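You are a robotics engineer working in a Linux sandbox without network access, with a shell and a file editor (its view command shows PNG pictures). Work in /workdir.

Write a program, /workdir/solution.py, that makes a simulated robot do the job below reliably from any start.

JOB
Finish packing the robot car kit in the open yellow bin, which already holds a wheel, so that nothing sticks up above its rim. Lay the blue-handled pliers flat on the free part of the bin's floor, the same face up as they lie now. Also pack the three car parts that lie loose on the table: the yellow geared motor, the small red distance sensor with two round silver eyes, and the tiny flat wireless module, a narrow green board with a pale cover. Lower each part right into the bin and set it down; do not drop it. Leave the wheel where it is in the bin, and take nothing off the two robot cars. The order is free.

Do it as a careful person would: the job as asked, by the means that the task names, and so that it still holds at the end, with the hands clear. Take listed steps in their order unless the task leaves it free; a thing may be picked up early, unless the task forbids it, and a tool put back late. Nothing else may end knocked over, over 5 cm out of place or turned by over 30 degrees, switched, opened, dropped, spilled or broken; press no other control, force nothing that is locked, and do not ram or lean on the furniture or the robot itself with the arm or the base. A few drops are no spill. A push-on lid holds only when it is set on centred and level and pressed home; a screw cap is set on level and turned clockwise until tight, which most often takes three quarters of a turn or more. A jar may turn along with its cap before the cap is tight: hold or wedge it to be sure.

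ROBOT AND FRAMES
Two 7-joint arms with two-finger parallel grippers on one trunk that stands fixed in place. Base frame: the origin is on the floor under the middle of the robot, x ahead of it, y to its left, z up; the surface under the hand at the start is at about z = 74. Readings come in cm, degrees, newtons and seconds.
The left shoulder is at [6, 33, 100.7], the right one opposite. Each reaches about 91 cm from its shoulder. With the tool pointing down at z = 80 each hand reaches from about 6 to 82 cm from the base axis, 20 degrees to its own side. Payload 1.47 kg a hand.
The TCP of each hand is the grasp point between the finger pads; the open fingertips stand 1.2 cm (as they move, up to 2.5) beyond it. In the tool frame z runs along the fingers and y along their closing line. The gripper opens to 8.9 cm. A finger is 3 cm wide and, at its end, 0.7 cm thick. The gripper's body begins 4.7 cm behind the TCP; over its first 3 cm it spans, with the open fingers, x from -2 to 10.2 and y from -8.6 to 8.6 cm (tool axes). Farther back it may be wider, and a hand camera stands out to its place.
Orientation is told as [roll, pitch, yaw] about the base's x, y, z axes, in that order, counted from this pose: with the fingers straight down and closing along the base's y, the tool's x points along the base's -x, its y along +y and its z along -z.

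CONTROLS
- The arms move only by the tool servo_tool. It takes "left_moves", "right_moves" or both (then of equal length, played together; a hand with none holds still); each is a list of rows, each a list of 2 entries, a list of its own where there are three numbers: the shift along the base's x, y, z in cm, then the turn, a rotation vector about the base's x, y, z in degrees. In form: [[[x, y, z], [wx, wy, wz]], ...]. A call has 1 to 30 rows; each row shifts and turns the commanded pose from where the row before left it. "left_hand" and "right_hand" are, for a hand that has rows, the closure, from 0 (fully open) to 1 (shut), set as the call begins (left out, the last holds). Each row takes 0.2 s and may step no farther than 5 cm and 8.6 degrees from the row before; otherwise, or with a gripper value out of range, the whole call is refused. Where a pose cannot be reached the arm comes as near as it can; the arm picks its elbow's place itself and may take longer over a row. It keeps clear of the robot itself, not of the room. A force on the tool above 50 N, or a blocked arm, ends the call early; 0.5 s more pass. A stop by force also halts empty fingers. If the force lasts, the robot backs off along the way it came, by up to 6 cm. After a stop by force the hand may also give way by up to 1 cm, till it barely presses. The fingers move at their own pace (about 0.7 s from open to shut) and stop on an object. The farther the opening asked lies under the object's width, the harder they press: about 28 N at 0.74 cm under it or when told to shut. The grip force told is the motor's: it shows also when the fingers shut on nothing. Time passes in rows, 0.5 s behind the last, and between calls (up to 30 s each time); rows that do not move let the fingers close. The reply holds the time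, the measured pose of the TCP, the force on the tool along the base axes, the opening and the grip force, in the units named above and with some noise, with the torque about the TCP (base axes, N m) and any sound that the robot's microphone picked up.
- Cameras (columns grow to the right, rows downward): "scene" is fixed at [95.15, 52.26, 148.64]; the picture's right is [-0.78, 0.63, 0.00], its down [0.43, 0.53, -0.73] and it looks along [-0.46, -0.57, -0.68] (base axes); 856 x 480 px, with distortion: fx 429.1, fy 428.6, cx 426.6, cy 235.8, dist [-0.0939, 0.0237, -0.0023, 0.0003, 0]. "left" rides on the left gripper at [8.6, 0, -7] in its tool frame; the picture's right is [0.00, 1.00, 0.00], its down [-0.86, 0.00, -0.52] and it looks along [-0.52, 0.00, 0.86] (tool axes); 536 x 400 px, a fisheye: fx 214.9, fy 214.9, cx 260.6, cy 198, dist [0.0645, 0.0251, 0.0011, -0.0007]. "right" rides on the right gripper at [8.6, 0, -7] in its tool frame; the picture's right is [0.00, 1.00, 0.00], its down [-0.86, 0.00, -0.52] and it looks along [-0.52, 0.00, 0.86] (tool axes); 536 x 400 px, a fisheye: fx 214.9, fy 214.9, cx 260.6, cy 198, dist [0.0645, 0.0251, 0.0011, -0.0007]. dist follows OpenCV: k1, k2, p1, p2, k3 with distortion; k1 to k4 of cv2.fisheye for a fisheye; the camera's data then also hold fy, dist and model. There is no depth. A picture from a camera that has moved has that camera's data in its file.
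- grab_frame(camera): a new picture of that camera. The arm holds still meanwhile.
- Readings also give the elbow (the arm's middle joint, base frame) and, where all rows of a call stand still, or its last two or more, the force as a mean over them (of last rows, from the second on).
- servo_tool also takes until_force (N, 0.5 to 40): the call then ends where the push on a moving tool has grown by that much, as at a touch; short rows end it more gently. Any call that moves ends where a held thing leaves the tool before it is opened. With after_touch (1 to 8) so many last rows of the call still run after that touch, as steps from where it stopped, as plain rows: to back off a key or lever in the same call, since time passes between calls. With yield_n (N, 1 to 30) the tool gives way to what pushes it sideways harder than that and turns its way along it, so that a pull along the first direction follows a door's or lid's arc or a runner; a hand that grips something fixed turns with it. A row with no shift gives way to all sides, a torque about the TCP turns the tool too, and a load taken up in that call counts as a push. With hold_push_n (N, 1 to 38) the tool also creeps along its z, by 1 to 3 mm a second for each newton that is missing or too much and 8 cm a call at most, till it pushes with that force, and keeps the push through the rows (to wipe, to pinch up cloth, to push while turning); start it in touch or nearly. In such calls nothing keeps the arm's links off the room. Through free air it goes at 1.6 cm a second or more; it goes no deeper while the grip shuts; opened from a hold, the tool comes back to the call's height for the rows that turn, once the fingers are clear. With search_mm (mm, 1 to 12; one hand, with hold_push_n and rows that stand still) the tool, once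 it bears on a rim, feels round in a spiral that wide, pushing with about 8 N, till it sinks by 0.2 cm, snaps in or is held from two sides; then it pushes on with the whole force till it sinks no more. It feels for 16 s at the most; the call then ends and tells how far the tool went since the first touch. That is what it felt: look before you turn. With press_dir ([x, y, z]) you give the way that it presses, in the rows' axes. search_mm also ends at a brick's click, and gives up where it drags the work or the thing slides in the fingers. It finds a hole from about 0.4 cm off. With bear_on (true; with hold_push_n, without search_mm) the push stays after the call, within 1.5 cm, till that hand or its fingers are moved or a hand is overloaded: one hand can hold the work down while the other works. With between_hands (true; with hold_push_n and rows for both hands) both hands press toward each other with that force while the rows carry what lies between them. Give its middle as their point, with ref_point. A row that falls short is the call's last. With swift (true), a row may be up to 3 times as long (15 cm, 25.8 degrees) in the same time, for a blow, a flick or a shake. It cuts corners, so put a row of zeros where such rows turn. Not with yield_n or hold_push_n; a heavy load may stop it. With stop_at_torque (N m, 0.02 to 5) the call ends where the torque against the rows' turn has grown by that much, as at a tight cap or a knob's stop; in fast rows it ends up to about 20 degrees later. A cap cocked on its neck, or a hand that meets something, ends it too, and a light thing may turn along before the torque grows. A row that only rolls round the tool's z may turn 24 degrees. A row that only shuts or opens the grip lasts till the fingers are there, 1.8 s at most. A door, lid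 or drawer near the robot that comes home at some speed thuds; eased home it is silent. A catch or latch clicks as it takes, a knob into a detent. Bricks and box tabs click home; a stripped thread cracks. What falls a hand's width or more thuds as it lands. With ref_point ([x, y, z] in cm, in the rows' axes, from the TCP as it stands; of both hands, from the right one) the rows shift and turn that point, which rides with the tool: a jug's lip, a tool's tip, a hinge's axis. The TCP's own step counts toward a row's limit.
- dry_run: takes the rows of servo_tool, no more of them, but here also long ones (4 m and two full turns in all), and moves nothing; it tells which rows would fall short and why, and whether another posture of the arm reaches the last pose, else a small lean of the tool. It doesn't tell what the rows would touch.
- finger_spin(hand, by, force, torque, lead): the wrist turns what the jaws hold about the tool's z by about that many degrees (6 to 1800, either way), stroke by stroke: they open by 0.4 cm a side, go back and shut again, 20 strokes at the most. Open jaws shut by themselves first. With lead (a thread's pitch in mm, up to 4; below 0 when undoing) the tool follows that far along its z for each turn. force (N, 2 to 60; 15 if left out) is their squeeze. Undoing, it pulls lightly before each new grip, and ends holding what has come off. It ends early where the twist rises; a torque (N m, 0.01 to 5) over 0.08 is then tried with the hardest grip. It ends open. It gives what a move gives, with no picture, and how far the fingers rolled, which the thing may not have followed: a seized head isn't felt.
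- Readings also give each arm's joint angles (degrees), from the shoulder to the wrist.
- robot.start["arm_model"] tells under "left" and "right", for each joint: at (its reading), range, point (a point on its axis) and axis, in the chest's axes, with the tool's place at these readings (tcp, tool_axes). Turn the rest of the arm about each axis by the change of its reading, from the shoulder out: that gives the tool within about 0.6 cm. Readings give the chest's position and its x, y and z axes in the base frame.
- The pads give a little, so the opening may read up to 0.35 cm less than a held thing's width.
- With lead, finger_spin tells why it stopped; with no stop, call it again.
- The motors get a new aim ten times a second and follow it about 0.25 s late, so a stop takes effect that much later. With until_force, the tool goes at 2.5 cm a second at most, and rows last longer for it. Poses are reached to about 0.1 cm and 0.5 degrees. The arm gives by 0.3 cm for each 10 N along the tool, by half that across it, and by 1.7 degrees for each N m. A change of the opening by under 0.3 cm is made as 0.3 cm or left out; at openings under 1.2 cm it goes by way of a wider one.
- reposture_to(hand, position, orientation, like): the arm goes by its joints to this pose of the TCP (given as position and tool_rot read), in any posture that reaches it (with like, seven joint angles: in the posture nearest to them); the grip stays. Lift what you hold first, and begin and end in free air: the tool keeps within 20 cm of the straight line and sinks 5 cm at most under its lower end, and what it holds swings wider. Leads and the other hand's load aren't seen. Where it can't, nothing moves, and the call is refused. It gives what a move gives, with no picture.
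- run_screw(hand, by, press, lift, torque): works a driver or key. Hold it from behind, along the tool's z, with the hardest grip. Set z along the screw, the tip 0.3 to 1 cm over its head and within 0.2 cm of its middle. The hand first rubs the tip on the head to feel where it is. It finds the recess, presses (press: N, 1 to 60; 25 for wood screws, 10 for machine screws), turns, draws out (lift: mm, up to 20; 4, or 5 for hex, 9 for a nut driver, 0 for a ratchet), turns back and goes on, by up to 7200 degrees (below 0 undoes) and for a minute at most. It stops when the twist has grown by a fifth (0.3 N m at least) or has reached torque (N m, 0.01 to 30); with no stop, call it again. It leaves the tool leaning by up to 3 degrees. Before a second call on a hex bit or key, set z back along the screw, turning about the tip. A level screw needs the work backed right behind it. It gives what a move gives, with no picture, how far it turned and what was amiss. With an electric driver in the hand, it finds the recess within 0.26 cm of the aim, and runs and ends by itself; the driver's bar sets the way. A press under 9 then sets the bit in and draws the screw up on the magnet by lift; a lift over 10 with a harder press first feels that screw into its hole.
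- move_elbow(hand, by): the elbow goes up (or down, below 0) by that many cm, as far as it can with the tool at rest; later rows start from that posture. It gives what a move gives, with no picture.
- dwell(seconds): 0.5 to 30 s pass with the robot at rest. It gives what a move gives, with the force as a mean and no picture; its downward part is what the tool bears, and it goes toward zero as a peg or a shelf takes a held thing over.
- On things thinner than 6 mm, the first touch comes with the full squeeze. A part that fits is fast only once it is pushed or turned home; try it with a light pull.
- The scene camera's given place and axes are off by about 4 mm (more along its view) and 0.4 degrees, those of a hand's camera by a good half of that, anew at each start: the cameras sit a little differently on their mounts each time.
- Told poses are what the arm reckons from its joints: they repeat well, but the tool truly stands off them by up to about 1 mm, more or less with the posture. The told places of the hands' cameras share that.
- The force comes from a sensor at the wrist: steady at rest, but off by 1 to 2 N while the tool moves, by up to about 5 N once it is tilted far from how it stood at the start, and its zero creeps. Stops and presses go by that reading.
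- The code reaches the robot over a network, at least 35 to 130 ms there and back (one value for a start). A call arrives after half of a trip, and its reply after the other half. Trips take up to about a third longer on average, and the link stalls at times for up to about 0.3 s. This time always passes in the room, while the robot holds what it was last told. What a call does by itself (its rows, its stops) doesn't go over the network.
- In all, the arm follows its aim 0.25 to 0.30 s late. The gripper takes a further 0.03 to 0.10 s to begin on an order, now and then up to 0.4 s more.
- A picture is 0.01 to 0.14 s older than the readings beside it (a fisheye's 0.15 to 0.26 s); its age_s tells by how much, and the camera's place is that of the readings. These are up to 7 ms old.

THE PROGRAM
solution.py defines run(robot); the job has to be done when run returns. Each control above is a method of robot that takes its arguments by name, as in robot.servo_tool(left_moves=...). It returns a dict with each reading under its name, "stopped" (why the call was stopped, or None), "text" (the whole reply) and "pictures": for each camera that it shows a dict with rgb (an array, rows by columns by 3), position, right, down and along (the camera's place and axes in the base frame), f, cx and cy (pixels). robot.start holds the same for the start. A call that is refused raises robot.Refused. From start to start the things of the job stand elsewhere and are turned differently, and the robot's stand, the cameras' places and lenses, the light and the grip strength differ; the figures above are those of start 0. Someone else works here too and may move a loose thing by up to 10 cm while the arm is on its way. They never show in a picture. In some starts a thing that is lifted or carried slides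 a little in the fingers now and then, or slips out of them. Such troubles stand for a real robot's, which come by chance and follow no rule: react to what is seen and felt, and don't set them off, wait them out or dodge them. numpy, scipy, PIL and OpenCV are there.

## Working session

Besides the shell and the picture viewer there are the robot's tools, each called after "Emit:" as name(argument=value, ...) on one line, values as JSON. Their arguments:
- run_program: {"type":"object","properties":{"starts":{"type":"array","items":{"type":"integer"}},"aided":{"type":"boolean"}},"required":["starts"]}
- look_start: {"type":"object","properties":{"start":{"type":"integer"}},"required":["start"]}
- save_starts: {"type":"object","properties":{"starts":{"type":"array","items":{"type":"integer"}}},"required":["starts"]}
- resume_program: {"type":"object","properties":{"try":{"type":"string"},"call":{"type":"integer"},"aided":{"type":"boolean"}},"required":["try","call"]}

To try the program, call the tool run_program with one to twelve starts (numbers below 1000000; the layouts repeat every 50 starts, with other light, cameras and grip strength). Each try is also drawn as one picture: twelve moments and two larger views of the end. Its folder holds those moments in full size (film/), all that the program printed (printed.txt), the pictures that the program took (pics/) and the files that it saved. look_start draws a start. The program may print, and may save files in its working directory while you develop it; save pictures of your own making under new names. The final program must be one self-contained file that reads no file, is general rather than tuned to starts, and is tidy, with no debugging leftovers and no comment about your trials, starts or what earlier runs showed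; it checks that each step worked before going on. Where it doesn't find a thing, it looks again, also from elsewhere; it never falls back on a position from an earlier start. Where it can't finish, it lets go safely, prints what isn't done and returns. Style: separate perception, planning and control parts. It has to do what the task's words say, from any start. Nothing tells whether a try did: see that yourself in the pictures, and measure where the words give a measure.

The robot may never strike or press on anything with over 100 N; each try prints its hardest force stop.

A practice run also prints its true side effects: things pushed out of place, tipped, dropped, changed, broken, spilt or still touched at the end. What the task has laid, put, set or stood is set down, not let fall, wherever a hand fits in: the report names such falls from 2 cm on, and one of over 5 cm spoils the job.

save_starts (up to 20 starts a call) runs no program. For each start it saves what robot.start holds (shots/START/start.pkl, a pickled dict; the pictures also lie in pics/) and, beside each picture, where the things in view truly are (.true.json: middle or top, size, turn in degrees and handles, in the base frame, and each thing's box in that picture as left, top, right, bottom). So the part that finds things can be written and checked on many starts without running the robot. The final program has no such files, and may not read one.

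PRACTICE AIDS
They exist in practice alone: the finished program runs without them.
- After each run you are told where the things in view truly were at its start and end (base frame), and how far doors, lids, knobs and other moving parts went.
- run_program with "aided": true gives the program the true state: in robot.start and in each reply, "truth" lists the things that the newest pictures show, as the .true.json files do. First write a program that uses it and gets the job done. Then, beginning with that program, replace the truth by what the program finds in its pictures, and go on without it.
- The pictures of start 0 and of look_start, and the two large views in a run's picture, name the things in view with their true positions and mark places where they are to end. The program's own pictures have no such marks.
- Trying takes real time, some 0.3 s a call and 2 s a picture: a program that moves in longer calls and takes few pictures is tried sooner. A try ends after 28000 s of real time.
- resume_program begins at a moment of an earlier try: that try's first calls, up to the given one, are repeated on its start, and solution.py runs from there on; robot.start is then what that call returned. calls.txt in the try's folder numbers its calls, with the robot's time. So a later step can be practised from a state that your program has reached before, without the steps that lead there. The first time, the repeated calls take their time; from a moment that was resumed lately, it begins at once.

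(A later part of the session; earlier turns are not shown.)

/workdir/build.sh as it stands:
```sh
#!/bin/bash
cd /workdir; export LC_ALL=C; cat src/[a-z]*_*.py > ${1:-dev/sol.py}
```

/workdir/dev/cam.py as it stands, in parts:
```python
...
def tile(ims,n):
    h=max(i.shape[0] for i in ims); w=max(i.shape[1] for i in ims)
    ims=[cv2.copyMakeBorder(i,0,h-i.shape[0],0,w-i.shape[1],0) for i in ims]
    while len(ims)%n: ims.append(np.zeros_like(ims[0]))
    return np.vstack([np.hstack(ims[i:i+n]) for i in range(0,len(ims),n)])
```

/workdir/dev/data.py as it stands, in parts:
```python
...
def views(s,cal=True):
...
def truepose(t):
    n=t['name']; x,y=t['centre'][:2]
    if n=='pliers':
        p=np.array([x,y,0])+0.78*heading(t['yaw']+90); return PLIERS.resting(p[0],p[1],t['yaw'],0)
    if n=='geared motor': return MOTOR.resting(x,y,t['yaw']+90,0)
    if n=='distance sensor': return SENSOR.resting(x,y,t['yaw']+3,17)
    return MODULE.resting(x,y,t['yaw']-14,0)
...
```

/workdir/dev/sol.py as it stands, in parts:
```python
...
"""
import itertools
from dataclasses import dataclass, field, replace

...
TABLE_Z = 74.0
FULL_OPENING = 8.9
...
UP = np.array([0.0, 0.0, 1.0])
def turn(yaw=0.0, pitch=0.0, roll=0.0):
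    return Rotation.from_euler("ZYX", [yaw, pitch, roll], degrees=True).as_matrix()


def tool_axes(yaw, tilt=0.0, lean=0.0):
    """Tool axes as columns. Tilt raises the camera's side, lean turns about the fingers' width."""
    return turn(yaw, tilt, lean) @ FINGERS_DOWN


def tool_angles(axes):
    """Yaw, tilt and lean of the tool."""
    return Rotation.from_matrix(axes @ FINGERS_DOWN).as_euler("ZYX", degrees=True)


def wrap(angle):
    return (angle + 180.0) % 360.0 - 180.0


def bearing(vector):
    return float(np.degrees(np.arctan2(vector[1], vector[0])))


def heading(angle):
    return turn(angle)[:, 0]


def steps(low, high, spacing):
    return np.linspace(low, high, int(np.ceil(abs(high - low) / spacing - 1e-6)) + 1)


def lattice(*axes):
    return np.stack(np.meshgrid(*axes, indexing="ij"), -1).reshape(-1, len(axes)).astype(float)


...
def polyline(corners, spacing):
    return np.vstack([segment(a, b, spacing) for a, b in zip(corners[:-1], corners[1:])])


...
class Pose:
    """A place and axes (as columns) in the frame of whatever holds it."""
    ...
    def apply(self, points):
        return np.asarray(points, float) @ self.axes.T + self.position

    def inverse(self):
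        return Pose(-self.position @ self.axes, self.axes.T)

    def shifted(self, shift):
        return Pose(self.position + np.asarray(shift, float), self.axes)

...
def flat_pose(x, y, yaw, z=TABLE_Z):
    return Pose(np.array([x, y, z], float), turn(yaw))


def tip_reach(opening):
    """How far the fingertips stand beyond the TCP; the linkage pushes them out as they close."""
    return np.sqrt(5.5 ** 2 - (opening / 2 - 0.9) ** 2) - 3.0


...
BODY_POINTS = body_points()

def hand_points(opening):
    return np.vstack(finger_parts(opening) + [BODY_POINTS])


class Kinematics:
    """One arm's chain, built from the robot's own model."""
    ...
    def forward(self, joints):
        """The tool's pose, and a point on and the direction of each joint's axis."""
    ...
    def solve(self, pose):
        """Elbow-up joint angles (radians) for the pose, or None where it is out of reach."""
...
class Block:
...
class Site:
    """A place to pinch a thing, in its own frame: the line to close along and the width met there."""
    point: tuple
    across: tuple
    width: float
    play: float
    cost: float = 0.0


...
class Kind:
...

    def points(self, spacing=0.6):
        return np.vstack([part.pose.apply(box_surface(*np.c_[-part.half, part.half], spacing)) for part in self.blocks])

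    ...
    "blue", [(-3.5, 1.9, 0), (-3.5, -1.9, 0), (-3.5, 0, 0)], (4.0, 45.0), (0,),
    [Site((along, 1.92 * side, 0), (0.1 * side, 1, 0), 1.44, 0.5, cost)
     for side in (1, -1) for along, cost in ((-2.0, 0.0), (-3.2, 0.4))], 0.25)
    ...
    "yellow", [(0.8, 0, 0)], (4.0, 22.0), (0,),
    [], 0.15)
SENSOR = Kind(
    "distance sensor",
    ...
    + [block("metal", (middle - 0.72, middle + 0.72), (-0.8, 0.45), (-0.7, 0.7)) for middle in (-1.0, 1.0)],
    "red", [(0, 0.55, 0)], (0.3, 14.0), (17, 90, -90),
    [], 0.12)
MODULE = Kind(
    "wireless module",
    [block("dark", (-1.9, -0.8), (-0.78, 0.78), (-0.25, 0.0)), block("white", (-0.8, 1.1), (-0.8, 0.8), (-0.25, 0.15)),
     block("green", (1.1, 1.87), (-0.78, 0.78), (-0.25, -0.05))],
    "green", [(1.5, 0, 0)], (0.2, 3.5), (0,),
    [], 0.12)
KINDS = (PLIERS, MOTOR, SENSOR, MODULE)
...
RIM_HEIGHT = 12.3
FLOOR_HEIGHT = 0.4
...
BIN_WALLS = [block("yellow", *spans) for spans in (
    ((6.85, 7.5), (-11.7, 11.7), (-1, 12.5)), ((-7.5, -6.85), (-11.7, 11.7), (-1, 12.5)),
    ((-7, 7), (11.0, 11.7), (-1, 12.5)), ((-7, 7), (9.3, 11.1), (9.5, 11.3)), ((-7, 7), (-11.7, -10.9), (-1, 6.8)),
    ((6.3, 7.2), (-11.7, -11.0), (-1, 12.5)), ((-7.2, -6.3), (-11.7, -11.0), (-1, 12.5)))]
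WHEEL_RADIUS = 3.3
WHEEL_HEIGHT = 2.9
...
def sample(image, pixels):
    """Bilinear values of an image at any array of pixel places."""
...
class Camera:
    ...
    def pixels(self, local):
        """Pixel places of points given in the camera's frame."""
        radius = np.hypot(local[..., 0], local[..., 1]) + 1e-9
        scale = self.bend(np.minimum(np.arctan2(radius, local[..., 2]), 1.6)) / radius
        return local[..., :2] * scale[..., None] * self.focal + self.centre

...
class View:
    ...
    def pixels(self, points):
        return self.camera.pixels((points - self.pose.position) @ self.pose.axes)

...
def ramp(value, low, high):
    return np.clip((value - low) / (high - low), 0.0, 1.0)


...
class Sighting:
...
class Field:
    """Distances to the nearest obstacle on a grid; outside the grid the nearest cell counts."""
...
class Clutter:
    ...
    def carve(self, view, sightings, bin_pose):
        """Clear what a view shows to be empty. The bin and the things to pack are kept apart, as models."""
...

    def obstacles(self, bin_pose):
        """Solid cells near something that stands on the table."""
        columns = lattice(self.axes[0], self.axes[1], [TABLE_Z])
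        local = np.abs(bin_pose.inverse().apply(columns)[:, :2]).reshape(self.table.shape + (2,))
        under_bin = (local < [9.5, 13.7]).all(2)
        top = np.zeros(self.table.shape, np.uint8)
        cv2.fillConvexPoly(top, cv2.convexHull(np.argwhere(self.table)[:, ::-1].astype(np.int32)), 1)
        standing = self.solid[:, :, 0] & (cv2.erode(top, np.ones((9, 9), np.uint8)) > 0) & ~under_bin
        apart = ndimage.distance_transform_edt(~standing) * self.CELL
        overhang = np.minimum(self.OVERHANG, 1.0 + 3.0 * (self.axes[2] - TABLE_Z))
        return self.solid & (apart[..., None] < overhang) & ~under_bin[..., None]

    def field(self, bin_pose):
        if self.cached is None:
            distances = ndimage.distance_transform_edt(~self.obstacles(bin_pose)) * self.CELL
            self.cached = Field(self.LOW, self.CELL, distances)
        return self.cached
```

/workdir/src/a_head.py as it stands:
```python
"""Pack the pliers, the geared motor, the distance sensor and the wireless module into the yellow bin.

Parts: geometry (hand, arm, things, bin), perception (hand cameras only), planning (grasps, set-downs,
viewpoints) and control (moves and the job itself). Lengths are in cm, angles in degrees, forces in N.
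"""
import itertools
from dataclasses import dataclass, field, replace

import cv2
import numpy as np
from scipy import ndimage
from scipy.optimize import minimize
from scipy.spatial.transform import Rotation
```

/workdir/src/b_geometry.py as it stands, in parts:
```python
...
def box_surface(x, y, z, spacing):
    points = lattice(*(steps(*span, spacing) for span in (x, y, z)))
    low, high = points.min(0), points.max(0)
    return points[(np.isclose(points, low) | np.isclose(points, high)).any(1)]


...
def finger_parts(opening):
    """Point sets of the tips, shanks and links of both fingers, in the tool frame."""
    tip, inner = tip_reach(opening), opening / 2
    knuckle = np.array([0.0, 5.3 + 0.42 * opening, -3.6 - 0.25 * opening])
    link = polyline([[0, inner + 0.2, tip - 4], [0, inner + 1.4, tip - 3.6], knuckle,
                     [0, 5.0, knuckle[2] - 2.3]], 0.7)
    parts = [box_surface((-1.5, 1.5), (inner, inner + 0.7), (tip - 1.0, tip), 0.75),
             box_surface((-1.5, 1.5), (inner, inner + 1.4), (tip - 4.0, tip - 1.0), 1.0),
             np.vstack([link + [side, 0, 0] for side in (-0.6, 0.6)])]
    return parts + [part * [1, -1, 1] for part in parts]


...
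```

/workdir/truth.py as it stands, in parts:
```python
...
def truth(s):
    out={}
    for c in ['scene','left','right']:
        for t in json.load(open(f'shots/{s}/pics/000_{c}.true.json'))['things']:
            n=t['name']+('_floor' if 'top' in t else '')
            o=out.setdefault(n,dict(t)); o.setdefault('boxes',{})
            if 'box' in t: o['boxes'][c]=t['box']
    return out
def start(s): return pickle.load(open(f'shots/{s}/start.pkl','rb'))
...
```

View /workdir/pics/a.png

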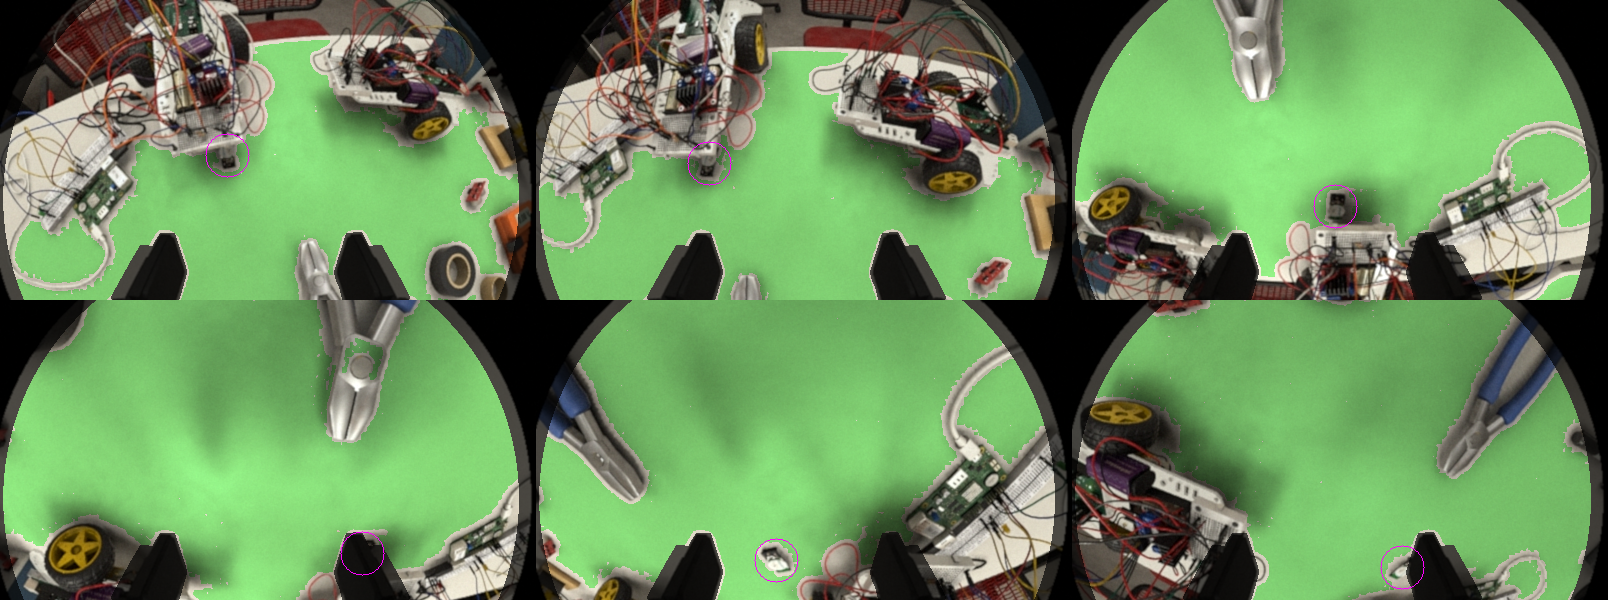

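```bash
cd /workdir
python3 - <<'E'
s=open('src/bb_things.py').read()
s=s.replace('''    width: float
    play: float
    cost: float = 0.0
''','''    width: float
    cost: float = 0.0
    round: bool = False
''')
s=s.replace("1.44, 0.5, cost)","1.44, cost, True)")
s=s.replace("(0,),\n    [], 0.15)","(0,),\n    [Site((along, 0, 0), (0, 1, 0), 1.83, cost) for along, cost in ((0.5, 0.0), (1.8, 0.5), (-0.6, 0.6))]\n    + [Site((0, 0, 0), (1, 0, 0), 6.35, 1.5)], 0.15)")
s=s.replace("(17, 90, -90),\n    [], 0.12)","(17, 90, -90),\n    [Site((0, 0, 0), (0, 1, 0), 1.6), Site((0, 0, 0), (0, 0, 1), 2.1), Site((0, 0.2, 0), (1, 0, 0), 4.5, 0.5)], 0.12)")
s=s.replace("(0,),\n    [], 0.12)","(0,),\n    [Site((along, 0, 0), (0, 1, 0), 1.6, cost) for along, cost in ((0.0, 0.0), (-1.0, 0.6), (1.0, 0.6))]\n    + [Site((0, 0, 0), (1, 0, 0), 3.8, 0.8)], 0.12)")
s=s.replace('(-0.25, 0.15)','(-0.25, 0.2)')
open('src/bb_things.py','w').write(s)

s=open('src/f_space.py').read()
a=s.index("    def obstacles")
s=s[:a]+'''    def obstacles(self, bin_pose):
        """Solid cells that hang together with something standing on the table."""
        columns = lattice(self.axes[0], self.axes[1], [TABLE_Z])
        local = np.abs(bin_pose.inverse().apply(columns)[:, :2]).reshape(self.table.shape + (2,))
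        under_bin = (local < [10.5, 14.7]).all(2)
        top = np.zeros(self.table.shape, np.uint8)
        cv2.fillConvexPoly(top, cv2.convexHull(np.argwhere(self.table)[:, ::-1].astype(np.int32)), 1)
        standing = self.solid[:, :, 0] & (cv2.erode(top, np.ones((13, 13), np.uint8)) > 0) & ~under_bin
        apart = ndimage.distance_transform_edt(~standing) * self.CELL
        overhang = np.minimum(self.OVERHANG, 2.0 + 3.0 * (self.axes[2] - TABLE_Z))
        solid = self.solid & (apart[..., None] < overhang) & ~under_bin[..., None]
        roots = solid & (self.axes[2] < TABLE_Z + self.CELL)
        return ndimage.binary_dilation(roots, np.ones((3, 3, 3)), int(self.TALLEST / self.CELL), solid)

    def distances(self, bin_pose):
        if self.cached is None:
            self.cached = ndimage.distance_transform_edt(~self.obstacles(bin_pose)).astype(np.float32) * self.CELL
        return self.cached


@dataclass
class Scene:
    """All that is known of the table. The wheel and the packed things are kept in the bin's frame."""
    bin_pose: Pose
    wheel: np.ndarray
    clutter: Clutter = field(default_factory=Clutter)
    loose: dict = field(default_factory=dict)
    packed: dict = field(default_factory=dict)

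    def in_bin(self, point):
        return bool((np.abs(self.bin_pose.inverse().apply(point)[:2]) < [7.3, 11.5]).all())

    def prisms(self, places, without=None):
        """For the bin's walls and all it holds: the level distance from places in its frame, and the height."""
        found = [(np.linalg.norm(places[..., :2] - self.wheel, axis=-1) - WHEEL_RADIUS, WHEEL_HEIGHT)]
        parts = list(BIN_WALLS)
        for kind, pose in self.packed.items():
            parts += [replace(part, pose=pose @ part.pose) for part in kind.blocks if kind is not without]
        for part in parts:
            corners = part.pose.apply(lattice(*np.c_[-part.half, part.half]))
            axes = turn(bearing(part.pose.axes[:, 0]))
            footprint = Block(part.colour, Pose(part.pose.position, axes),
                              np.r_[np.abs((corners - part.pose.position) @ axes).max(0)[:2], 1e3])
            found.append((footprint.distance(places), corners[:, 2].max()))
        return found

    def obstacle_field(self, without=None):
        """Distances from the clutter, the bin and the loose things other than the given one."""
        clutter = self.clutter
        values = clutter.distances(self.bin_pose).copy()
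        places = lattice(clutter.axes[0], clutter.axes[1], [TABLE_Z]).reshape(values.shape[:2] + (3,))
        near = np.linalg.norm(places - self.bin_pose.position, axis=-1) < 30
        prisms = self.prisms(self.bin_pose.inverse().apply(places[near]), without)
        values[near] = np.minimum(values[near], prism_distances(prisms, clutter.axes[2] - TABLE_Z))
        for kind, sighting in self.loose.items():
            if kind is not without:
                near = np.linalg.norm(places - sighting.pose.position, axis=-1) < 18
                points = places[near][:, None] + np.outer(clutter.axes[2] - TABLE_Z, UP)
                values[near] = np.minimum(values[near], kind.distance(sighting.pose.inverse().apply(points)))
        return Field(clutter.LOW, clutter.CELL, values)


def prism_distances(prisms, heights):
    """Distances from upright prisms, for each of their places and each of the heights."""
    result = np.inf
    for apart, top in prisms:
        above = (heights - top).astype(np.float32)
        apart = apart[..., None].astype(np.float32)
        distance = np.hypot(np.maximum(apart, 0), np.maximum(above, 0)) + np.minimum(np.maximum(apart, above), 0)
        result = np.minimum(result, distance)
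    return result

'''
open('src/f_space.py','w').write(s)
E
cat >> src/e_bin.py <<'E'

def find_wheel(views, bin_pose):
    """The middle of the dark tyre in the bin, in the bin's frame."""
    middles = lattice(steps(-3.75, 3.75, 0.25), steps(-8, 8, 0.25), [WHEEL_HEIGHT])
    tyre = np.array([heading(angle) for angle in range(0, 360, 20)]) * (WHEEL_RADIUS - 0.3)
    points = bin_pose.apply(middles[:, None] + tyre)
    votes = np.zeros(len(middles))
    for view in views:
        if np.linalg.norm((view.pose.position - bin_pose.position)[:2]) < 25:
            values = sample(view.layers, view.pixels(points))
            votes += (ramp(values[..., 0], -0.7, -1.2) * ramp(values[..., 2], -0.8, -0.4) * (values[..., 3] > 0.99)).mean(1)
    return middles[np.argmax(votes), :2]

E
cat > src/g_plan.py <<'E'

# ======================================================================================================
# Planning
# ======================================================================================================

SAFE_Z = TABLE_Z + 26.0
STAND_OFF = 7.0
TIP_GAP = 0.1
LAST_DESCENT = 0.6
RELEASE_PLAY = 0.6
ARM_RADIUS = 6.0


def lowest(pose, points):
    return pose.apply(points)[:, 2].min()


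def at_height(pose, points, height):
    """The pose raised or lowered so that the lowest of the points is at that height."""
    return pose.shifted(UP * (height - lowest(pose, points)))


def blend(start, end, spacing, swing=8.0, yaw_change=None):
    """Poses from start (left out) to end along a straight line, with the tool's angles changing evenly."""
    first, last = tool_angles(start.axes), tool_angles(end.axes)
    change = wrap(last - first)
    if yaw_change is not None:
        change[0] += 360 * np.round((yaw_change - change[0]) / 360)
    count = int(np.ceil(max(np.linalg.norm(end.position - start.position) / spacing, np.abs(change).sum() / swing, 1)))
    return [Pose(start.position + share * (end.position - start.position), tool_axes(*(first + share * change)))
            for share in np.arange(1, count + 1) / count]


def clearance(obstacles, poses, points):
    return float(obstacles(np.array([pose.apply(points) for pose in poses])).min())


def reaches(kinematics, obstacles, pose):
    """Whether the arm gets to the pose with its forearm clear of everything."""
    joints = kinematics.solve(pose)
    if joints is None:
        return False
    links = polyline(kinematics.forward(joints)[1][3:], 4.0)
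    return links[:, 2].min() > TABLE_Z + ARM_RADIUS + 1 and obstacles(links).min() > ARM_RADIUS


def yaw_between(kinematics, start, joints, end):
    """The turn about the vertical that takes the tool to the end pose within the last joint's range."""
    target = kinematics.solve(end)
    if target is None:
        return None
    path = [kinematics.forward(step)[0] for step in np.linspace(joints, target, 12)]
    return float(wrap(np.diff([tool_angles(pose.axes)[0] for pose in [start] + path])).sum())


def way_up(kinematics, obstacles, pose, points, height):
    """A pose at that height which a straight, clear line from the given pose leads to, or None."""
    top = at_height(pose, points, max(height, lowest(pose, points)))
    home = heading(bearing(kinematics.shoulder - pose.position))
    back = -pose.axes[:, 2] * (top.position[2] - pose.position[2]) / max(-pose.axes[2, 2], 0.3) * [1, 1, 0]
    needed = min(clearance(obstacles, [pose], points) - 0.3, 1.5)
    for shift in (0 * home, 0.5 * back, 5 * home, back, 10 * home, 16 * home, 24 * home):
        end = top.shifted(shift)
        if clearance(obstacles, blend(pose, end, 1.5), points) > needed and reaches(kinematics, obstacles, end):
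            return end
    return None


def viewpoint(kinematics, mount, place, tilts):
    """A tool pose with the camera at the place, or as near to it as the arm reaches."""
    outward = bearing(place - kinematics.shoulder)
    for pull, tilt in itertools.product((0, 3, 6, 9, 12, -4, -8), tilts):
        axes = tool_axes(outward + 180, tilt)
        pose = Pose(place - pull * heading(outward) - axes @ mount.position, axes)
        if kinematics.solve(pose.shifted(heading(outward))) is not None and kinematics.solve(pose) is not None:
            return pose
    return None


@dataclass
class Grasp:
    """A way to pinch a thing: at which site, from which side and how the tool is turned there."""
    kind: Kind
    site: Site
    flip: int
    skew: float
    tilt: float
    lean: float
    play: float

    @property
    def opening(self):
        skew = np.radians(abs(self.skew))
        return min(self.site.width / np.cos(skew) + 3.0 * np.tan(skew) + 2 * self.play, FULL_OPENING)

    def tool_pose(self, thing):
        """Fingertips just above the surface, with the low part of the pads about the site."""
        corners = thing.apply(self.kind.points(20.0))
        axes = tool_axes(bearing(thing.axes @ self.site.across) + 90 * self.flip + self.skew, self.tilt, self.lean)
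        tip = tip_reach(self.site.width)
        pad = lattice(steps(-1.5, 1.5, 0.25), [0], steps(tip - 3, tip, 0.1)) @ axes.T
        middle = pad[pad[:, 2] - pad[:, 2].min() < np.ptp(corners[:, 2]) - 0.2].mean(0)
        tips = lattice([-1.5, 1.5], np.array([-1, 1]) * (self.opening / 2 + 0.7), [tip])
        return at_height(Pose(thing.apply(self.site.point) - middle, axes), tips, corners[:, 2].min() + TIP_GAP)

    def held(self, thing):
        """The thing's pose in the tool frame once the pads have squared it up."""
        local = self.tool_pose(thing).inverse() @ thing
        point, across = local.apply(self.site.point), local.axes @ self.site.across
        if not self.site.round:
            axes = Rotation.align_vectors([[0, np.sign(across[1]), 0]], [across])[0].as_matrix() @ local.axes
            local = Pose(point - axes @ self.site.point, axes)
        return local.shifted([0, -point[1], 0])

    def approach(self, thing):
        """The tool's poses from the stand-off down to the grasp."""
        pose = self.tool_pose(thing)
        low = pose.shifted(UP * LAST_DESCENT)
        return [low.shifted(-pose.axes[:, 2] * back) for back in (STAND_OFF, 4.5, 2.5, 1.0, 0.0)] + [pose]

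    def awkwardness(self):
        return (self.site.cost + (self.tilt / 25) ** 2 * 0.5 + abs(self.skew) / 20 + abs(self.lean) / 30
                + 0.6 * (1.0 - self.play) * (not self.site.round))


def grasp_choices(kind, thing):
    for site in kind.sites:
        if abs((thing.axes @ site.across)[2]) > 0.4:
            continue
        lengthwise = site.width > 3
        skews = (0,) if site.round else (0, -12, 12) if lengthwise else (0, -15, 15, -30, 30)
        leans = (0,) if kind is MODULE or lengthwise else (0, -10, 10, -20, 20)
        plays = (0.55,) if site.round else (1.0, 0.5)
        for values in itertools.product((1, -1), skews, (0, -10, 10, -20, 20, -30, 30, 40, 50, 58), leans, plays):
            if not (values[1] and values[3]):
                yield Grasp(kind, site, *values)


def grasp_room(grasp, thing, obstacles):
    """The least clearance of the hand on its way down to the grasp."""
    poses = grasp.approach(thing)
    if lowest(poses[-1], BODY_POINTS) < TABLE_Z + 0.8:
        return 0.0
    return clearance(obstacles, poses, hand_points(round(grasp.opening, 1)))


def crowding(room):
    return 1.2 * max(0.0, 1.2 - room) ** 2 * 2 + 0.25 * max(0.0, 3.0 - room)


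class FloorPlan:
    """Finds where in the bin, and with the hand turned how, a held thing can be set down from above."""
    CELL = 0.25
    LOW = np.array([-24.0, -28.0, 0.0])
    HIGH = np.array([24.0, 28.0, 14.0])

    def __init__(self, scene, without=None, on_top=False):
        axes = [steps(low, high, self.CELL) for low, high in zip(self.LOW, self.HIGH)]
        places = lattice(axes[0], axes[1], [0]).reshape(len(axes[0]), -1, 3)
        prisms = scene.prisms(places, without)
        self.level = WHEEL_HEIGHT + 0.7 if on_top else FLOOR_HEIGHT
        values = prism_distances(prisms, axes[2])
        self.values, self.strides = values.ravel(), np.array(values.strides) // values.itemsize
        useful = (np.abs(places[..., 0]) < 3.5) & (np.abs(places[..., 1]) < 11) & (values[..., 2] > 0.8)
        self.useful = ndimage.gaussian_filter(useful.astype(np.float32), 1.2 / self.CELL)
        self.spots = lattice(steps(-6, 6, 0.25), steps(-10, 9, 0.5), [0])
        self.order = np.random.default_rng(0)

    def spots_for(self, points):
        """The spots where points about the TCP stay clear, and by how much."""
        points = points[points[:, 2] < self.HIGH[2]]
        cells = self.order.permutation(np.round((points - self.LOW) / self.CELL).astype(int) @ self.strides)
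        spots, room = self.spots, np.full(len(self.spots), np.inf)
        shifts = np.round(spots / self.CELL).astype(int) @ self.strides
        for group in np.split(cells, [12, 48, 160]):
            if len(group) and len(spots):
                room = np.minimum(room, self.values[shifts[:, None] + group].min(1))
                spots, shifts, room = spots[room > 0.2], shifts[room > 0.2], room[room > 0.2]
        return spots, room

    def options(self, kind, held, width, up):
        """Tool poses at touch-down in the bin's frame with their costs, cheapest first."""
        thing, corners = held.apply(kind.points(0.9)), held.apply(kind.points(20.0))
        hand = hand_points(round(min(width + RELEASE_PLAY, FULL_OPENING), 1))
        points, up = np.vstack([thing, hand]), held.axes @ up
        heights = corners @ up
        underside = corners - np.outer(heights - heights.min(), up)
        found = []
        for tilt, lean in itertools.product(range(-20, 41, 5), range(-20, 21, 5)):
            pose = at_height(Pose(np.zeros(3), tool_axes(0, tilt, lean)), points, self.level)
            fall = pose.apply(underside)[:, 2].max() - self.level
            if fall > 1.5 or (pose.axes @ up)[2] < np.cos(np.radians(22)):
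                continue
            for yaw in range(0, 360, 10):
                turned = Pose(np.zeros(3), turn(yaw)) @ pose
                spots, room = self.spots_for(turned.apply(points))
                if len(spots):
                    cells = np.round((spots[:, None] + turned.apply(thing[::5]) - self.LOW) / self.CELL).astype(int)
                    costs = (5.0 * np.maximum(0, 0.95 - room) ** 2 + 0.3 * np.maximum(0, 1.5 - room) + 0.5 * fall ** 2
                             + 2.0 * self.useful[cells[..., 0], cells[..., 1]].mean(1))
                    found.append((float(costs.min()), turned.shifted(spots[np.argmin(costs)])))
        return sorted(found, key=lambda item: item[0])


def upward_axis(thing):
    """The thing's own axis that points most nearly up."""
    index = int(np.argmax(np.abs(thing.axes[2])))
    return np.eye(3)[index] * np.sign(thing.axes[2, index])


def load_points(kind, held, opening):
    return np.vstack([hand_points(round(opening, 1)), held.apply(kind.points(0.9))])


def over_bin(pose, points):
    return at_height(pose, points, TABLE_Z + RIM_HEIGHT + 2.5)


def first_reachable(kinematics, obstacles, bin_pose, options, points):
    for cost, pose in options[:40]:
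        if all(reaches(kinematics, obstacles, step) for step in (bin_pose @ pose, over_bin(bin_pose @ pose, points))):
            return cost, pose
    return None


@dataclass
class Plan:
    """Which hand takes a thing and how; without a target in the bin it first brings it out into the open."""
    hand: str
    grasp: Grasp
    entry: Pose
    target: Pose
    cost: float


def plan_pick(scene, sighting, arms, last_hand, shunned=()):
    """The cheapest clear and reachable grasp, counting what it leaves for setting the thing down."""
    kind, thing = sighting.kind, sighting.pose
    obstacles, floor = scene.obstacle_field(kind), FloorPlan(scene, kind)
    rated = []
    for grasp in grasp_choices(kind, thing):
        room = grasp_room(grasp, thing, obstacles)
        if room > 0.25:
            rated.append((grasp.awkwardness() + crowding(room) + 1.5 * sum(grasp.same_way(other) for other in shunned), grasp))
    best, options = None, {}
    for cost, grasp in sorted(rated, key=lambda item: item[0]):
        if best is not None and (cost + min(best.cost - first_cost, 0.6) >= best.cost or len(options) >= 12):
            break
        poses = grasp.approach(thing)
        for hand, kinematics in arms.items():
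            outward = heading(bearing(thing.position - kinematics.shoulder))
            if not all(reaches(kinematics, obstacles, pose) for pose in (poses[-1].shifted(outward), poses[0])):
                continue
            entry = way_up(kinematics, obstacles, poses[0], hand_points(round(grasp.opening, 1)), SAFE_Z)
            if entry is None:
                continue
            held, key = grasp.held(thing), (id(grasp.site), grasp.flip, grasp.tilt, grasp.lean)
            if key not in options:
                options[key] = floor.options(kind, held, grasp.site.width, upward_axis(thing))
            points = load_points(kind, held, grasp.site.width)
            place_cost, target = first_reachable(kinematics, obstacles, scene.bin_pose, options[key], points) or (5.0, None)
            stretch = np.linalg.norm((thing.position - kinematics.shoulder)[:2])
            total = cost + place_cost + 0.005 * stretch + 0.05 * (hand != last_hand)
            if best is None:
                first_cost = cost
            if best is None or total < best.cost:
                best = Plan(hand, grasp, entry, target, total)
    return best

E
python3 - <<'E'
s=open('/workdir/src/g_plan.py').read()
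s=s.replace('''    def awkwardness(self):''','''    def same_way(self, other):
        return self.site is other.site and self.flip == other.flip and abs(self.tilt - other.tilt) < 15

    def awkwardness(self):''')
open('/workdir/src/g_plan.py','w').write(s)
s=open('/workdir/src/a_head.py').read()
s=s.replace("import itertools\n","import functools\nimport itertools\n")
open('/workdir/src/a_head.py','w').write(s)
s=open('/workdir/src/b_geometry.py').read()
s=s.replace("def hand_points(opening):","@functools.lru_cache(maxsize=None)\ndef hand_points(opening):")
open('/workdir/src/b_geometry.py','w').write(s)
s=open('/workdir/src/bb_things.py').read()
s=s.replace("    def points(self, spacing=0.6):","    @functools.lru_cache(maxsize=None)\n    def points(self, spacing=0.6):")
open('/workdir/src/bb_things.py','w').write(s)
E
./build.sh
cat > dev/t_plan.py <<'E'
import sys; sys.path.insert(0,'dev')
from data import *
np.set_printoptions(precision=1,suppress=True,linewidth=150)
def desc(p,k):
    if p is None: return k.name+' NONE'
    g=p.grasp
    return '%s %s site %s flip %d skew %d tilt %d lean %d play %.1f cost %.2f -> %s'%(k.name[:6],p.hand[0],np.array(g.site.point[:2]+(g.site.width,)),g.flip,g.skew,g.tilt,g.lean,g.play,p.cost,'FETCH' if p.target is None else (p.target.position[:2],tool_angles(p.target.axes)))
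def floorplot(sc,z=14):
    im=np.full((25*z,16*z,3),255,'u1'); P=lattice(np.arange(12.5,-12.5,-1/z),np.arange(-8,8,1/z),[0])[:,[1,0,2]]
    d=np.min([a for a,h in sc.prisms(P)],0).reshape(25*z,-1); im[:,:d.shape[1]][d[:,:16*z]<0]=(90,90,90); return im
if __name__=='__main__':
  out=[]
  for s in [int(a) for a in sys.argv[1:]]:
    V=views(s); T=truth(s); B=flat_pose(*T['parts bin']['centre'][:2],0); st=start(s)
    arms={h:Kinematics(st,h) for h in('left','right')}
    sc=Scene(B,find_wheel([v for v in V if v.tag in('survey','start')],B)); sc.loose={k:Sighting(k,truepose(T[k.name]),1) for k in KINDS}
    for v in V: sc.clutter.carve(v,sc.loose.values(),B)
    print(s,sc.wheel)
    for k in KINDS:
        t=time.time(); p=plan_pick(sc,sc.loose[k],arms,'left'); print('  ',desc(p,k),'%.0fs'%(time.time()-t))
        if p and p.target is not None: sc.packed[k]=p.target@p.grasp.held(sc.loose[k].pose)
        del sc.loose[k]
    out.append(floorplot(sc))
  cv2.imwrite('pics/a.png',tile(out,7))
E
python3 dev/t_plan.py 0 3 4 8 13 17 18
```

```text
0 [3.5 5.5]
   pliers l site [-2.  -1.9  1.4] flip -1 skew 0 tilt 10 lean 0 play 0.6 cost 1.96 -> (array([ 0.5, -2. ]), array([120.,  10.,   0.])) 3s
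   geared r site [0.5 0.  1.8] flip 1 skew 0 tilt 0 lean 0 play 1.0 cost 5.25 -> FETCH 9s
   distan r site [0.  0.  1.6] flip -1 skew 0 tilt 10 lean -20 play 1.0 cost 2.57 -> (array([ 3.5, -1. ]), array([180.,  10., -20.])) 10s
   wirele l site [0.  0.  3.8] flip -1 skew 0 tilt 0 lean 0 play 1.0 cost 5.28 -> (array([ 4.2, -6. ]), array([180.,  15.,  10.])) 9s
3 [3.5 5.5]
   pliers l site [-2.  -1.9  1.4] flip -1 skew 0 tilt 0 lean 0 play 0.6 cost 1.73 -> (array([-0.5, -2.5]), array([110.,   0.,   5.])) 3s
   geared r site [0.5 0.  1.8] flip -1 skew 0 tilt 10 lean 10 play 1.0 cost 3.81 -> (array([ 2.5, -1.5]), array([-120.,   10.,   20.])) 8s
   distan l site [0.  0.  1.6] flip 1 skew 0 tilt 40 lean 10 play 1.0 cost 5.67 -> (array([ 3.5, -7. ]), array([150.,  30.,   0.])) 5s
   wirele l site [0.  0.  1.6] flip -1 skew 0 tilt 0 lean 0 play 1.0 cost 5.40 -> FETCH 9s
4 [3.5 5.5]
   pliers l site [-2.  -1.9  1.4] flip 1 skew 0 tilt 10 lean 0 play 0.6 cost 2.06 -> (array([-0.5, -2.5]), array([-70.,  10.,  -5.])) 3s
   geared r site [0.5 0.  1.8] flip -1 skew 0 tilt 20 lean 0 play 1.0 cost 2.68 -> (array([ 2.8, -2. ]), array([-130.,   25.,    5.])) 7s
   distan r site [0.  0.  1.6] flip -1 skew 0 tilt 10 lean 10 play 1.0 cost 3.36 -> (array([ 3.5, -6.5]), array([160.,  25.,  10.])) 8s
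   wirele l site [0.  0.  1.6] flip 1 skew 0 tilt -10 lean 0 play 1.0 cost 5.43 -> FETCH 8s
8 [3.2 5.2]
   pliers l site [-2.  -1.9  1.4] flip 1 skew 0 tilt 0 lean -20 play 0.6 cost 2.82 -> (array([-0.8, -3. ]), array([-80.,   0., -10.])) 2s
   geared l site [0.5 0.  1.8] flip -1 skew 0 tilt 0 lean 0 play 1.0 cost 2.52 -> (array([ 2.8, -1.5]), array([180.,   0., -10.])) 8s
   distan l site [0.  0.  1.6] flip -1 skew 0 tilt 10 lean 0 play 1.0 cost 1.44 -> (array([ 3.2, -6. ]), array([180.,  10.,  15.])) 9s
   wirele l site [0.  0.  1.6] flip 1 skew 0 tilt 0 lean 0 play 1.0 cost 5.33 -> FETCH 8s
13 [3.5 5.5]
   pliers l site [-2.   1.9  1.4] flip -1 skew 0 tilt -10 lean 0 play 0.6 cost 2.24 -> (array([-0.8, -3.5]), array([110., -10.,   5.])) 2s
   geared r site [0.5 0.  1.8] flip -1 skew 0 tilt 10 lean 0 play 1.0 cost 3.61 -> (array([-2.8, -7.5]), array([-60.,  10., -20.])) 7s
   distan l site [0.  0.  1.6] flip 1 skew 0 tilt 0 lean 0 play 1.0 cost 5.36 -> FETCH 8s
   wirele l site [0.  0.  1.6] flip -1 skew 0 tilt -30 lean 0 play 1.0 cost 6.14 -> FETCH 5s
17 [3.5 5.5]
   pliers l site [-2.  -1.9  1.4] flip -1 skew 0 tilt 0 lean 0 play 0.6 cost 1.74 -> (array([-0.5, -2.5]), array([110.,   0.,   5.])) 3s
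   geared l site [0.5 0.  1.8] flip -1 skew 0 tilt 20 lean 10 play 1.0 cost 2.94 -> (array([ 2.8, -1. ]), array([130.,  25.,  -5.])) 7s
   distan l site [0.  0.  1.6] flip 1 skew 0 tilt 10 lean 10 play 1.0 cost 3.05 -> (array([ 3.5, -7. ]), array([170.,  15.,  10.])) 8s
   wirele l site [0.  0.  3.8] flip 1 skew 12 tilt -30 lean 0 play 1.0 cost 7.51 -> FETCH 5s
18 [3.2 5.5]
   pliers l site [-2.  -1.9  1.4] flip -1 skew 0 tilt 0 lean 0 play 0.6 cost 1.72 -> (array([-0.5, -2.5]), array([110.,   0.,   5.])) 3s
   geared l site [0.5 0.  1.8] flip -1 skew 0 tilt 20 lean 0 play 1.0 cost 2.42 -> (array([ 2.8, -1.5]), array([-130.,   25.,    5.])) 8s
   distan l site [0.  0.  1.6] flip 1 skew 0 tilt 20 lean 10 play 1.0 cost 2.96 -> (array([ 3.8, -6.5]), array([170.,  15.,   5.])) 8s
   wirele l site [0.  0.  3.8] flip -1 skew 0 tilt 50 lean 0 play 1.0 cost 8.42 -> FETCH 2s
```

View /workdir/pics/a.png

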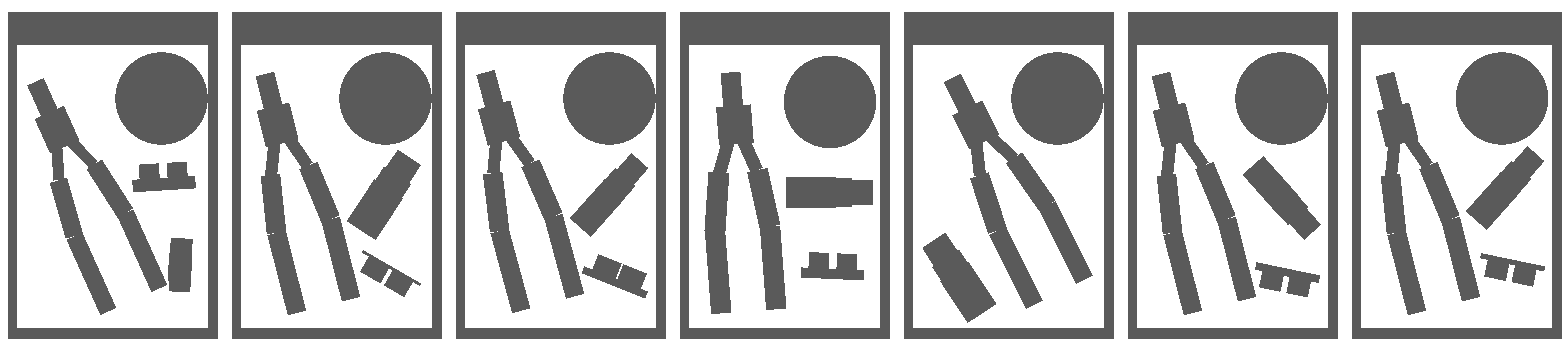

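```bash
cd /workdir; python3 - <<'E'
s=open('src/b_geometry.py').read()
s=s.replace("box_surface((-1.5, 1.5), (inner, inner + 1.4), (tip - 4.0, tip - 1.0), 1.0)","box_surface((-1.5, 1.5), (inner, inner + 1.0), (tip - 4.0, tip - 1.0), 1.0)")
s=s.replace("[0, inner + 1.4, tip - 3.6], knuckle","[0, inner + 1.5, tip - 3.3], knuckle")
open('src/b_geometry.py','w').write(s)
s=open('src/g_plan.py').read()
a=s.index("class FloorPlan"); b=s.index("def upward_axis")
s=s[:a]+'''class FloorPlan:
    """Finds where in the bin, and with the hand turned how, a held thing can be set down from above."""
    CELL = 0.25
    LOW = np.array([-24.0, -28.0, 0.0])
    HIGH = np.array([24.0, 28.0, 14.0])

    def __init__(self, scene, kind):
        self.kind = kind
        axes = [steps(low, high, self.CELL) for low, high in zip(self.LOW, self.HIGH)]
        places = lattice(axes[0], axes[1], [0]).reshape(len(axes[0]), -1, 3)
        values = prism_distances(scene.prisms(places, kind), axes[2])
        self.values, self.strides = values.ravel(), np.array(values.strides) // values.itemsize
        handy = (np.abs(places[..., 0]) < 4.0) & (places[..., 1] > -11) & (places[..., 1] < 3) & (values[..., 2] > 0.8)
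        still_to_come = any(other is not kind and other not in scene.packed for other in KINDS)
        self.handy = ndimage.gaussian_filter(handy.astype(np.float32), 1.2 / self.CELL) * still_to_come
        self.shuffle = np.random.default_rng(0).permutation
        self.hand_spots = {}
        self.spots = lattice(steps(-6, 6, 0.25), steps(-10, 9, 0.5), [0])

    def cells(self, points):
        return np.round((points - self.LOW) / self.CELL).astype(int)

    def narrow(self, points, spots, room):
        """Those of the spots where points about the TCP stay clear, and by how much."""
        cells = self.shuffle(self.cells(points[points[:, 2] < self.HIGH[2]]) @ self.strides)
        shifts = np.round(spots / self.CELL).astype(int) @ self.strides
        for group in np.split(cells, [12, 48, 160]):
            if len(group) and len(spots):
                room = np.minimum(room, self.values[shifts[:, None] + group].min(1))
                spots, shifts, room = spots[room > 0.25], shifts[room > 0.25], room[room > 0.25]
        return spots, room

    def room_for_hand(self, opening, tilt, lean, level):
        """For each yaw that fits at all: its rotation, the spots and the clearance at each."""
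        key = (opening, tilt, lean, level)
        if key not in self.hand_spots:
            hand = hand_points(opening)
            points = at_height(Pose(np.zeros(3), tool_axes(0, tilt, lean)), hand, level).apply(hand)
            fits = [(rotation, *self.narrow(points @ rotation.T, self.spots, np.inf))
                    for rotation in map(turn, range(0, 360, 10))]
            self.hand_spots[key] = [fit for fit in fits if len(fit[1])]
        return self.hand_spots[key]

    def options(self, held, width, up, level=FLOOR_HEIGHT):
        """Tool poses at touch-down in the bin's frame with their costs, cheapest first."""
        thing, corners = held.apply(self.kind.points(0.9)), held.apply(self.kind.points(20.0))
        opening = round(min(width + RELEASE_PLAY, FULL_OPENING), 1)
        points, up = np.vstack([thing, hand_points(opening)]), held.axes @ up
        underside = corners - np.outer(corners @ up - (corners @ up).min(), up)
        bulk = 1.5 + 0.4 * np.ptp(self.kind.points(20.0)[:, 0])
        found = []
        for tilt, lean in itertools.product(range(-20, 41, 5), range(-20, 21, 5)):
            pose = at_height(Pose(np.zeros(3), tool_axes(0, tilt, lean)), points, level)
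            fall = pose.apply(underside)[:, 2].max() - level
            if fall > 1.5 or (pose.axes @ up)[2] < np.cos(np.radians(22)):
                continue
            for rotation, spots, room in self.room_for_hand(opening, tilt, lean, level):
                turned = Pose(np.zeros(3), rotation) @ pose
                spots, room = self.narrow(turned.apply(thing), spots, room)
                if len(spots):
                    cells = self.cells(spots[:, None] + turned.apply(thing[::5]))
                    costs = (5.0 * np.maximum(0, 0.85 - room) ** 2 + 0.25 * np.maximum(0, 1.5 - room) + 0.4 * fall ** 2
                             + bulk * self.handy[cells[..., 0], cells[..., 1]].mean(1))
                    found.append((float(costs.min()), turned.shifted(spots[np.argmin(costs)])))
        return sorted(found, key=lambda item: item[0])


'''+s[b:]
a=s.index("def plan_pick")
s=s[:a]+'''def clear_grasps(kind, thing, obstacles, shunned):
    """Grasps that leave the hand room, with their costs, cheapest first."""
    queue = [(grasp.awkwardness() + 1.5 * sum(map(grasp.same_way, shunned)), number, False, grasp)
             for number, grasp in enumerate(grasp_choices(kind, thing))]
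    heapq.heapify(queue)
    while queue:
        cost, number, checked, grasp = heapq.heappop(queue)
        if checked:
            yield cost, grasp
            continue
        room = grasp_room(grasp, thing, obstacles)
        if room > 0.25:
            heapq.heappush(queue, (cost + crowding(room), number, True, grasp))


def plain_set_down(floor, thing):
    """The level in the bin (its floor, if there is room) and the cost of setting down from a plain grasp."""
    grasps = [grasp for grasp in grasp_choices(floor.kind, thing)
              if grasp.awkwardness() < 0.1 and grasp.tilt >= 0]
    for level in (FLOOR_HEIGHT, STACK_HEIGHT):
        costs = [cost for grasp in grasps
                 for cost, _ in floor.options(grasp.held(thing), grasp.site.width, upward_axis(thing), level)[:1]]
        if costs:
            return level, min(costs)
    return FLOOR_HEIGHT, 5.0


def plan_pick(scene, sighting, arms, last_hand, shunned=()):
    """The cheapest clear and reachable grasp, counting what it leaves for setting the thing down."""
    kind, thing = sighting.kind, sighting.pose
    obstacles, floor = scene.obstacle_field(kind), FloorPlan(scene, kind)
    level, plain_cost = plain_set_down(floor, thing)
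    best, options = None, {}
    for cost, grasp in clear_grasps(kind, thing, obstacles, shunned):
        if best is not None and (cost + plain_cost - 0.9 >= best.cost or len(options) >= 60):
            break
        key = (id(grasp.site), grasp.flip, grasp.tilt, grasp.lean)
        if key in options:
            continue
        poses, held = grasp.approach(thing), grasp.held(thing)
        for hand, kinematics in arms.items():
            outward = heading(bearing(thing.position - kinematics.shoulder))
            if not all(reaches(kinematics, obstacles, pose) for pose in (poses[-1].shifted(outward), poses[0])):
                continue
            entry = way_up(kinematics, obstacles, poses[0], hand_points(round(grasp.opening, 1)), SAFE_Z)
            if entry is None:
                continue
            if key not in options:
                options[key] = floor.options(held, grasp.site.width, upward_axis(thing), level)
            place_cost, target = first_reachable(kinematics, obstacles, scene.bin_pose, options[key],
                                                 load_points(kind, held, grasp.site.width))
            if place_cost > plain_cost + REGRASP_COST:
                place_cost, target = plain_cost + REGRASP_COST, None
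            stretch = np.linalg.norm((thing.position - kinematics.shoulder)[:2])
            total = cost + place_cost + 0.005 * stretch + 0.05 * (hand != last_hand)
            if best is None or total < best.cost:
                best = Plan(hand, grasp, entry, target, level, total, cost)
    return best

'''
s=s.replace("            return cost, pose\n    return None","            return cost, pose\n    return np.inf, None")
s=s.replace("    target: Pose\n    cost: float\n","    target: Pose\n    level: float\n    cost: float\n    strain: float\n")
s=s.replace("ARM_RADIUS = 6.0\n","ARM_RADIUS = 6.0\nREGRASP_COST = 2.0\nSTACK_HEIGHT = 3.0\n")
open('src/g_plan.py','w').write(s)
s=open('/workdir/src/a_head.py').read()
s=s.replace("import itertools\n","import heapq\nimport itertools\n")
open('/workdir/src/a_head.py','w').write(s)
E
./build.sh; python3 dev/t_plan.py 0 3 4 8 13 17 18
```

```text
0 [3.5 5.5]
   pliers r site [-2.   1.9  1.4] flip 1 skew 0 tilt 10 lean 10 play 0.6 cost 4.75 -> (array([-1. ,  1.5]), array([80., 10., 10.])) 6s
   geared r site [0.5 0.  1.8] flip -1 skew 0 tilt 0 lean 0 play 1.0 cost 2.45 -> (array([ 2.5, -1. ]), array([180.,   0.,  -5.])) 7s
   distan r site [0.  0.  1.6] flip -1 skew 0 tilt 10 lean -20 play 1.0 cost 3.11 -> (array([ 3.5, -5. ]), array([-170.,   10.,   15.])) 6s
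   wirele l site [0.  0.  1.6] flip -1 skew 0 tilt -10 lean 0 play 1.0 cost 1.36 -> (array([-0.5, -8. ]), array([-110.,  -10.,   -5.])) 5s
3 [3.5 5.5]
   pliers l site [-2.   1.9  1.4] flip 1 skew 0 tilt 0 lean 10 play 0.6 cost 4.65 -> (array([-1.5,  1.5]), array([80.,  0., 15.])) 6s
   geared r site [0.5 0.  1.8] flip -1 skew 0 tilt 0 lean 0 play 1.0 cost 3.09 -> (array([ 2.5, -1. ]), array([180.,   0.,  -5.])) 9s
   distan l site [0.  0.  1.6] flip -1 skew 0 tilt -30 lean 0 play 1.0 cost 4.45 -> (array([ 0. , -4.5]), array([-120.,  -20.,   15.])) 4s
   wirele l site [0.  0.  1.6] flip -1 skew 0 tilt 0 lean 0 play 1.0 cost 1.28 -> (array([ 4., -6.]), array([180.,  10.,  10.])) 5s
4 [3.5 5.5]
   pliers r site [-2.  -1.9  1.4] flip 1 skew 0 tilt 10 lean -10 play 0.6 cost 4.98 -> (array([-1., -2.]), array([-80.,  10., -10.])) 5s
   geared r site [0.5 0.  1.8] flip -1 skew 0 tilt 0 lean 0 play 1.0 cost 2.50 -> (array([ 2.8, -2.5]), array([180.,   0.,   0.])) 5s
   distan r site [0.  0.  1.6] flip -1 skew 0 tilt 10 lean 10 play 1.0 cost 2.62 -> (array([ 3.5, -6.5]), array([180.,  10.,  15.])) 4s
   wirele l site [0.  0.  1.6] flip 1 skew 0 tilt -10 lean 0 play 1.0 cost 0.53 -> (array([-1. , -6.5]), array([  0., -10.,  -5.])) 12s
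8 [3.2 5.2]
   pliers l site [-2.  -1.9  1.4] flip -1 skew 0 tilt 20 lean 20 play 0.6 cost 5.42 -> (array([-1. , -1.5]), array([100.,  20.,  15.])) 4s
   geared l site [0.5 0.  1.8] flip -1 skew 0 tilt 0 lean 0 play 1.0 cost 2.82 -> (array([ 2.5, -1. ]), array([180.,   0.,  -5.])) 5s
   distan l site [0.  0.  1.6] flip -1 skew 0 tilt 10 lean 0 play 1.0 cost 2.17 -> (array([ 3.5, -5. ]), array([-170.,   10.,   10.])) 6s
   wirele l site [1.  0.  1.6] flip -1 skew 0 tilt 20 lean 0 play 1.0 cost 3.03 -> (array([ 1.8, -8. ]), array([ 80.,  20., -20.])) 5s
13 [3.5 5.5]
   pliers l site [-2.   1.9  1.4] flip 1 skew 0 tilt 10 lean 10 play 0.6 cost 4.51 -> (array([-1. ,  1.5]), array([80., 10., 10.])) 5s
   geared l site [0.5 0.  1.8] flip -1 skew 0 tilt 0 lean 0 play 1.0 cost 2.55 -> (array([ 2.5, -1. ]), array([180.,   0.,  -5.])) 8s
   distan l site [0.  0.  1.6] flip -1 skew 0 tilt 10 lean 0 play 1.0 cost 2.28 -> (array([ 3.5, -5. ]), array([-170.,   10.,   10.])) 7s
   wirele l site [0.  0.  1.6] flip -1 skew 0 tilt -30 lean 0 play 1.0 cost 2.21 -> (array([-0.2, -7.5]), array([-110.,  -20.,    0.])) 3s
17 [3.5 5.5]
   pliers l site [-2.  -1.9  1.4] flip 1 skew 0 tilt 10 lean -10 play 0.6 cost 4.81 -> (array([-1., -2.]), array([-80.,  10., -10.])) 5s
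   geared l site [0.5 0.  1.8] flip -1 skew 0 tilt 10 lean 10 play 1.0 cost 3.16 -> (array([ 2.5, -3.5]), array([-170.,   10.,    0.])) 6s
   distan l site [0.  0.  1.6] flip -1 skew 0 tilt 10 lean -10 play 1.0 cost 2.85 -> (array([ 3.5, -7. ]), array([-170.,   10.,   20.])) 6s
   wirele l site [0.  0.  3.8] flip -1 skew 0 tilt 40 lean 0 play 1.0 cost 5.46 -> (array([1., 1.]), array([-140.,   30.,  -20.])) 5s
18 [3.2 5.5]
   pliers l site [-2.   1.9  1.4] flip 1 skew 0 tilt 0 lean 10 play 0.6 cost 4.73 -> (array([-1.5,  1.5]), array([80.,  0., 15.])) 5s
   geared l site [0.5 0.  1.8] flip -1 skew 0 tilt 10 lean 0 play 1.0 cost 2.77 -> (array([ 2.2, -1. ]), array([180.,  10.,  -5.])) 9s
   distan l site [0.  0.  1.6] flip 1 skew 0 tilt 20 lean 0 play 1.0 cost 3.01 -> (array([ 3.5, -5. ]), array([170.,  15.,   5.])) 7s
   wirele l site [0.  0.  3.8] flip -1 skew 0 tilt 50 lean 0 play 1.0 cost 5.59 -> FETCH 3s
```

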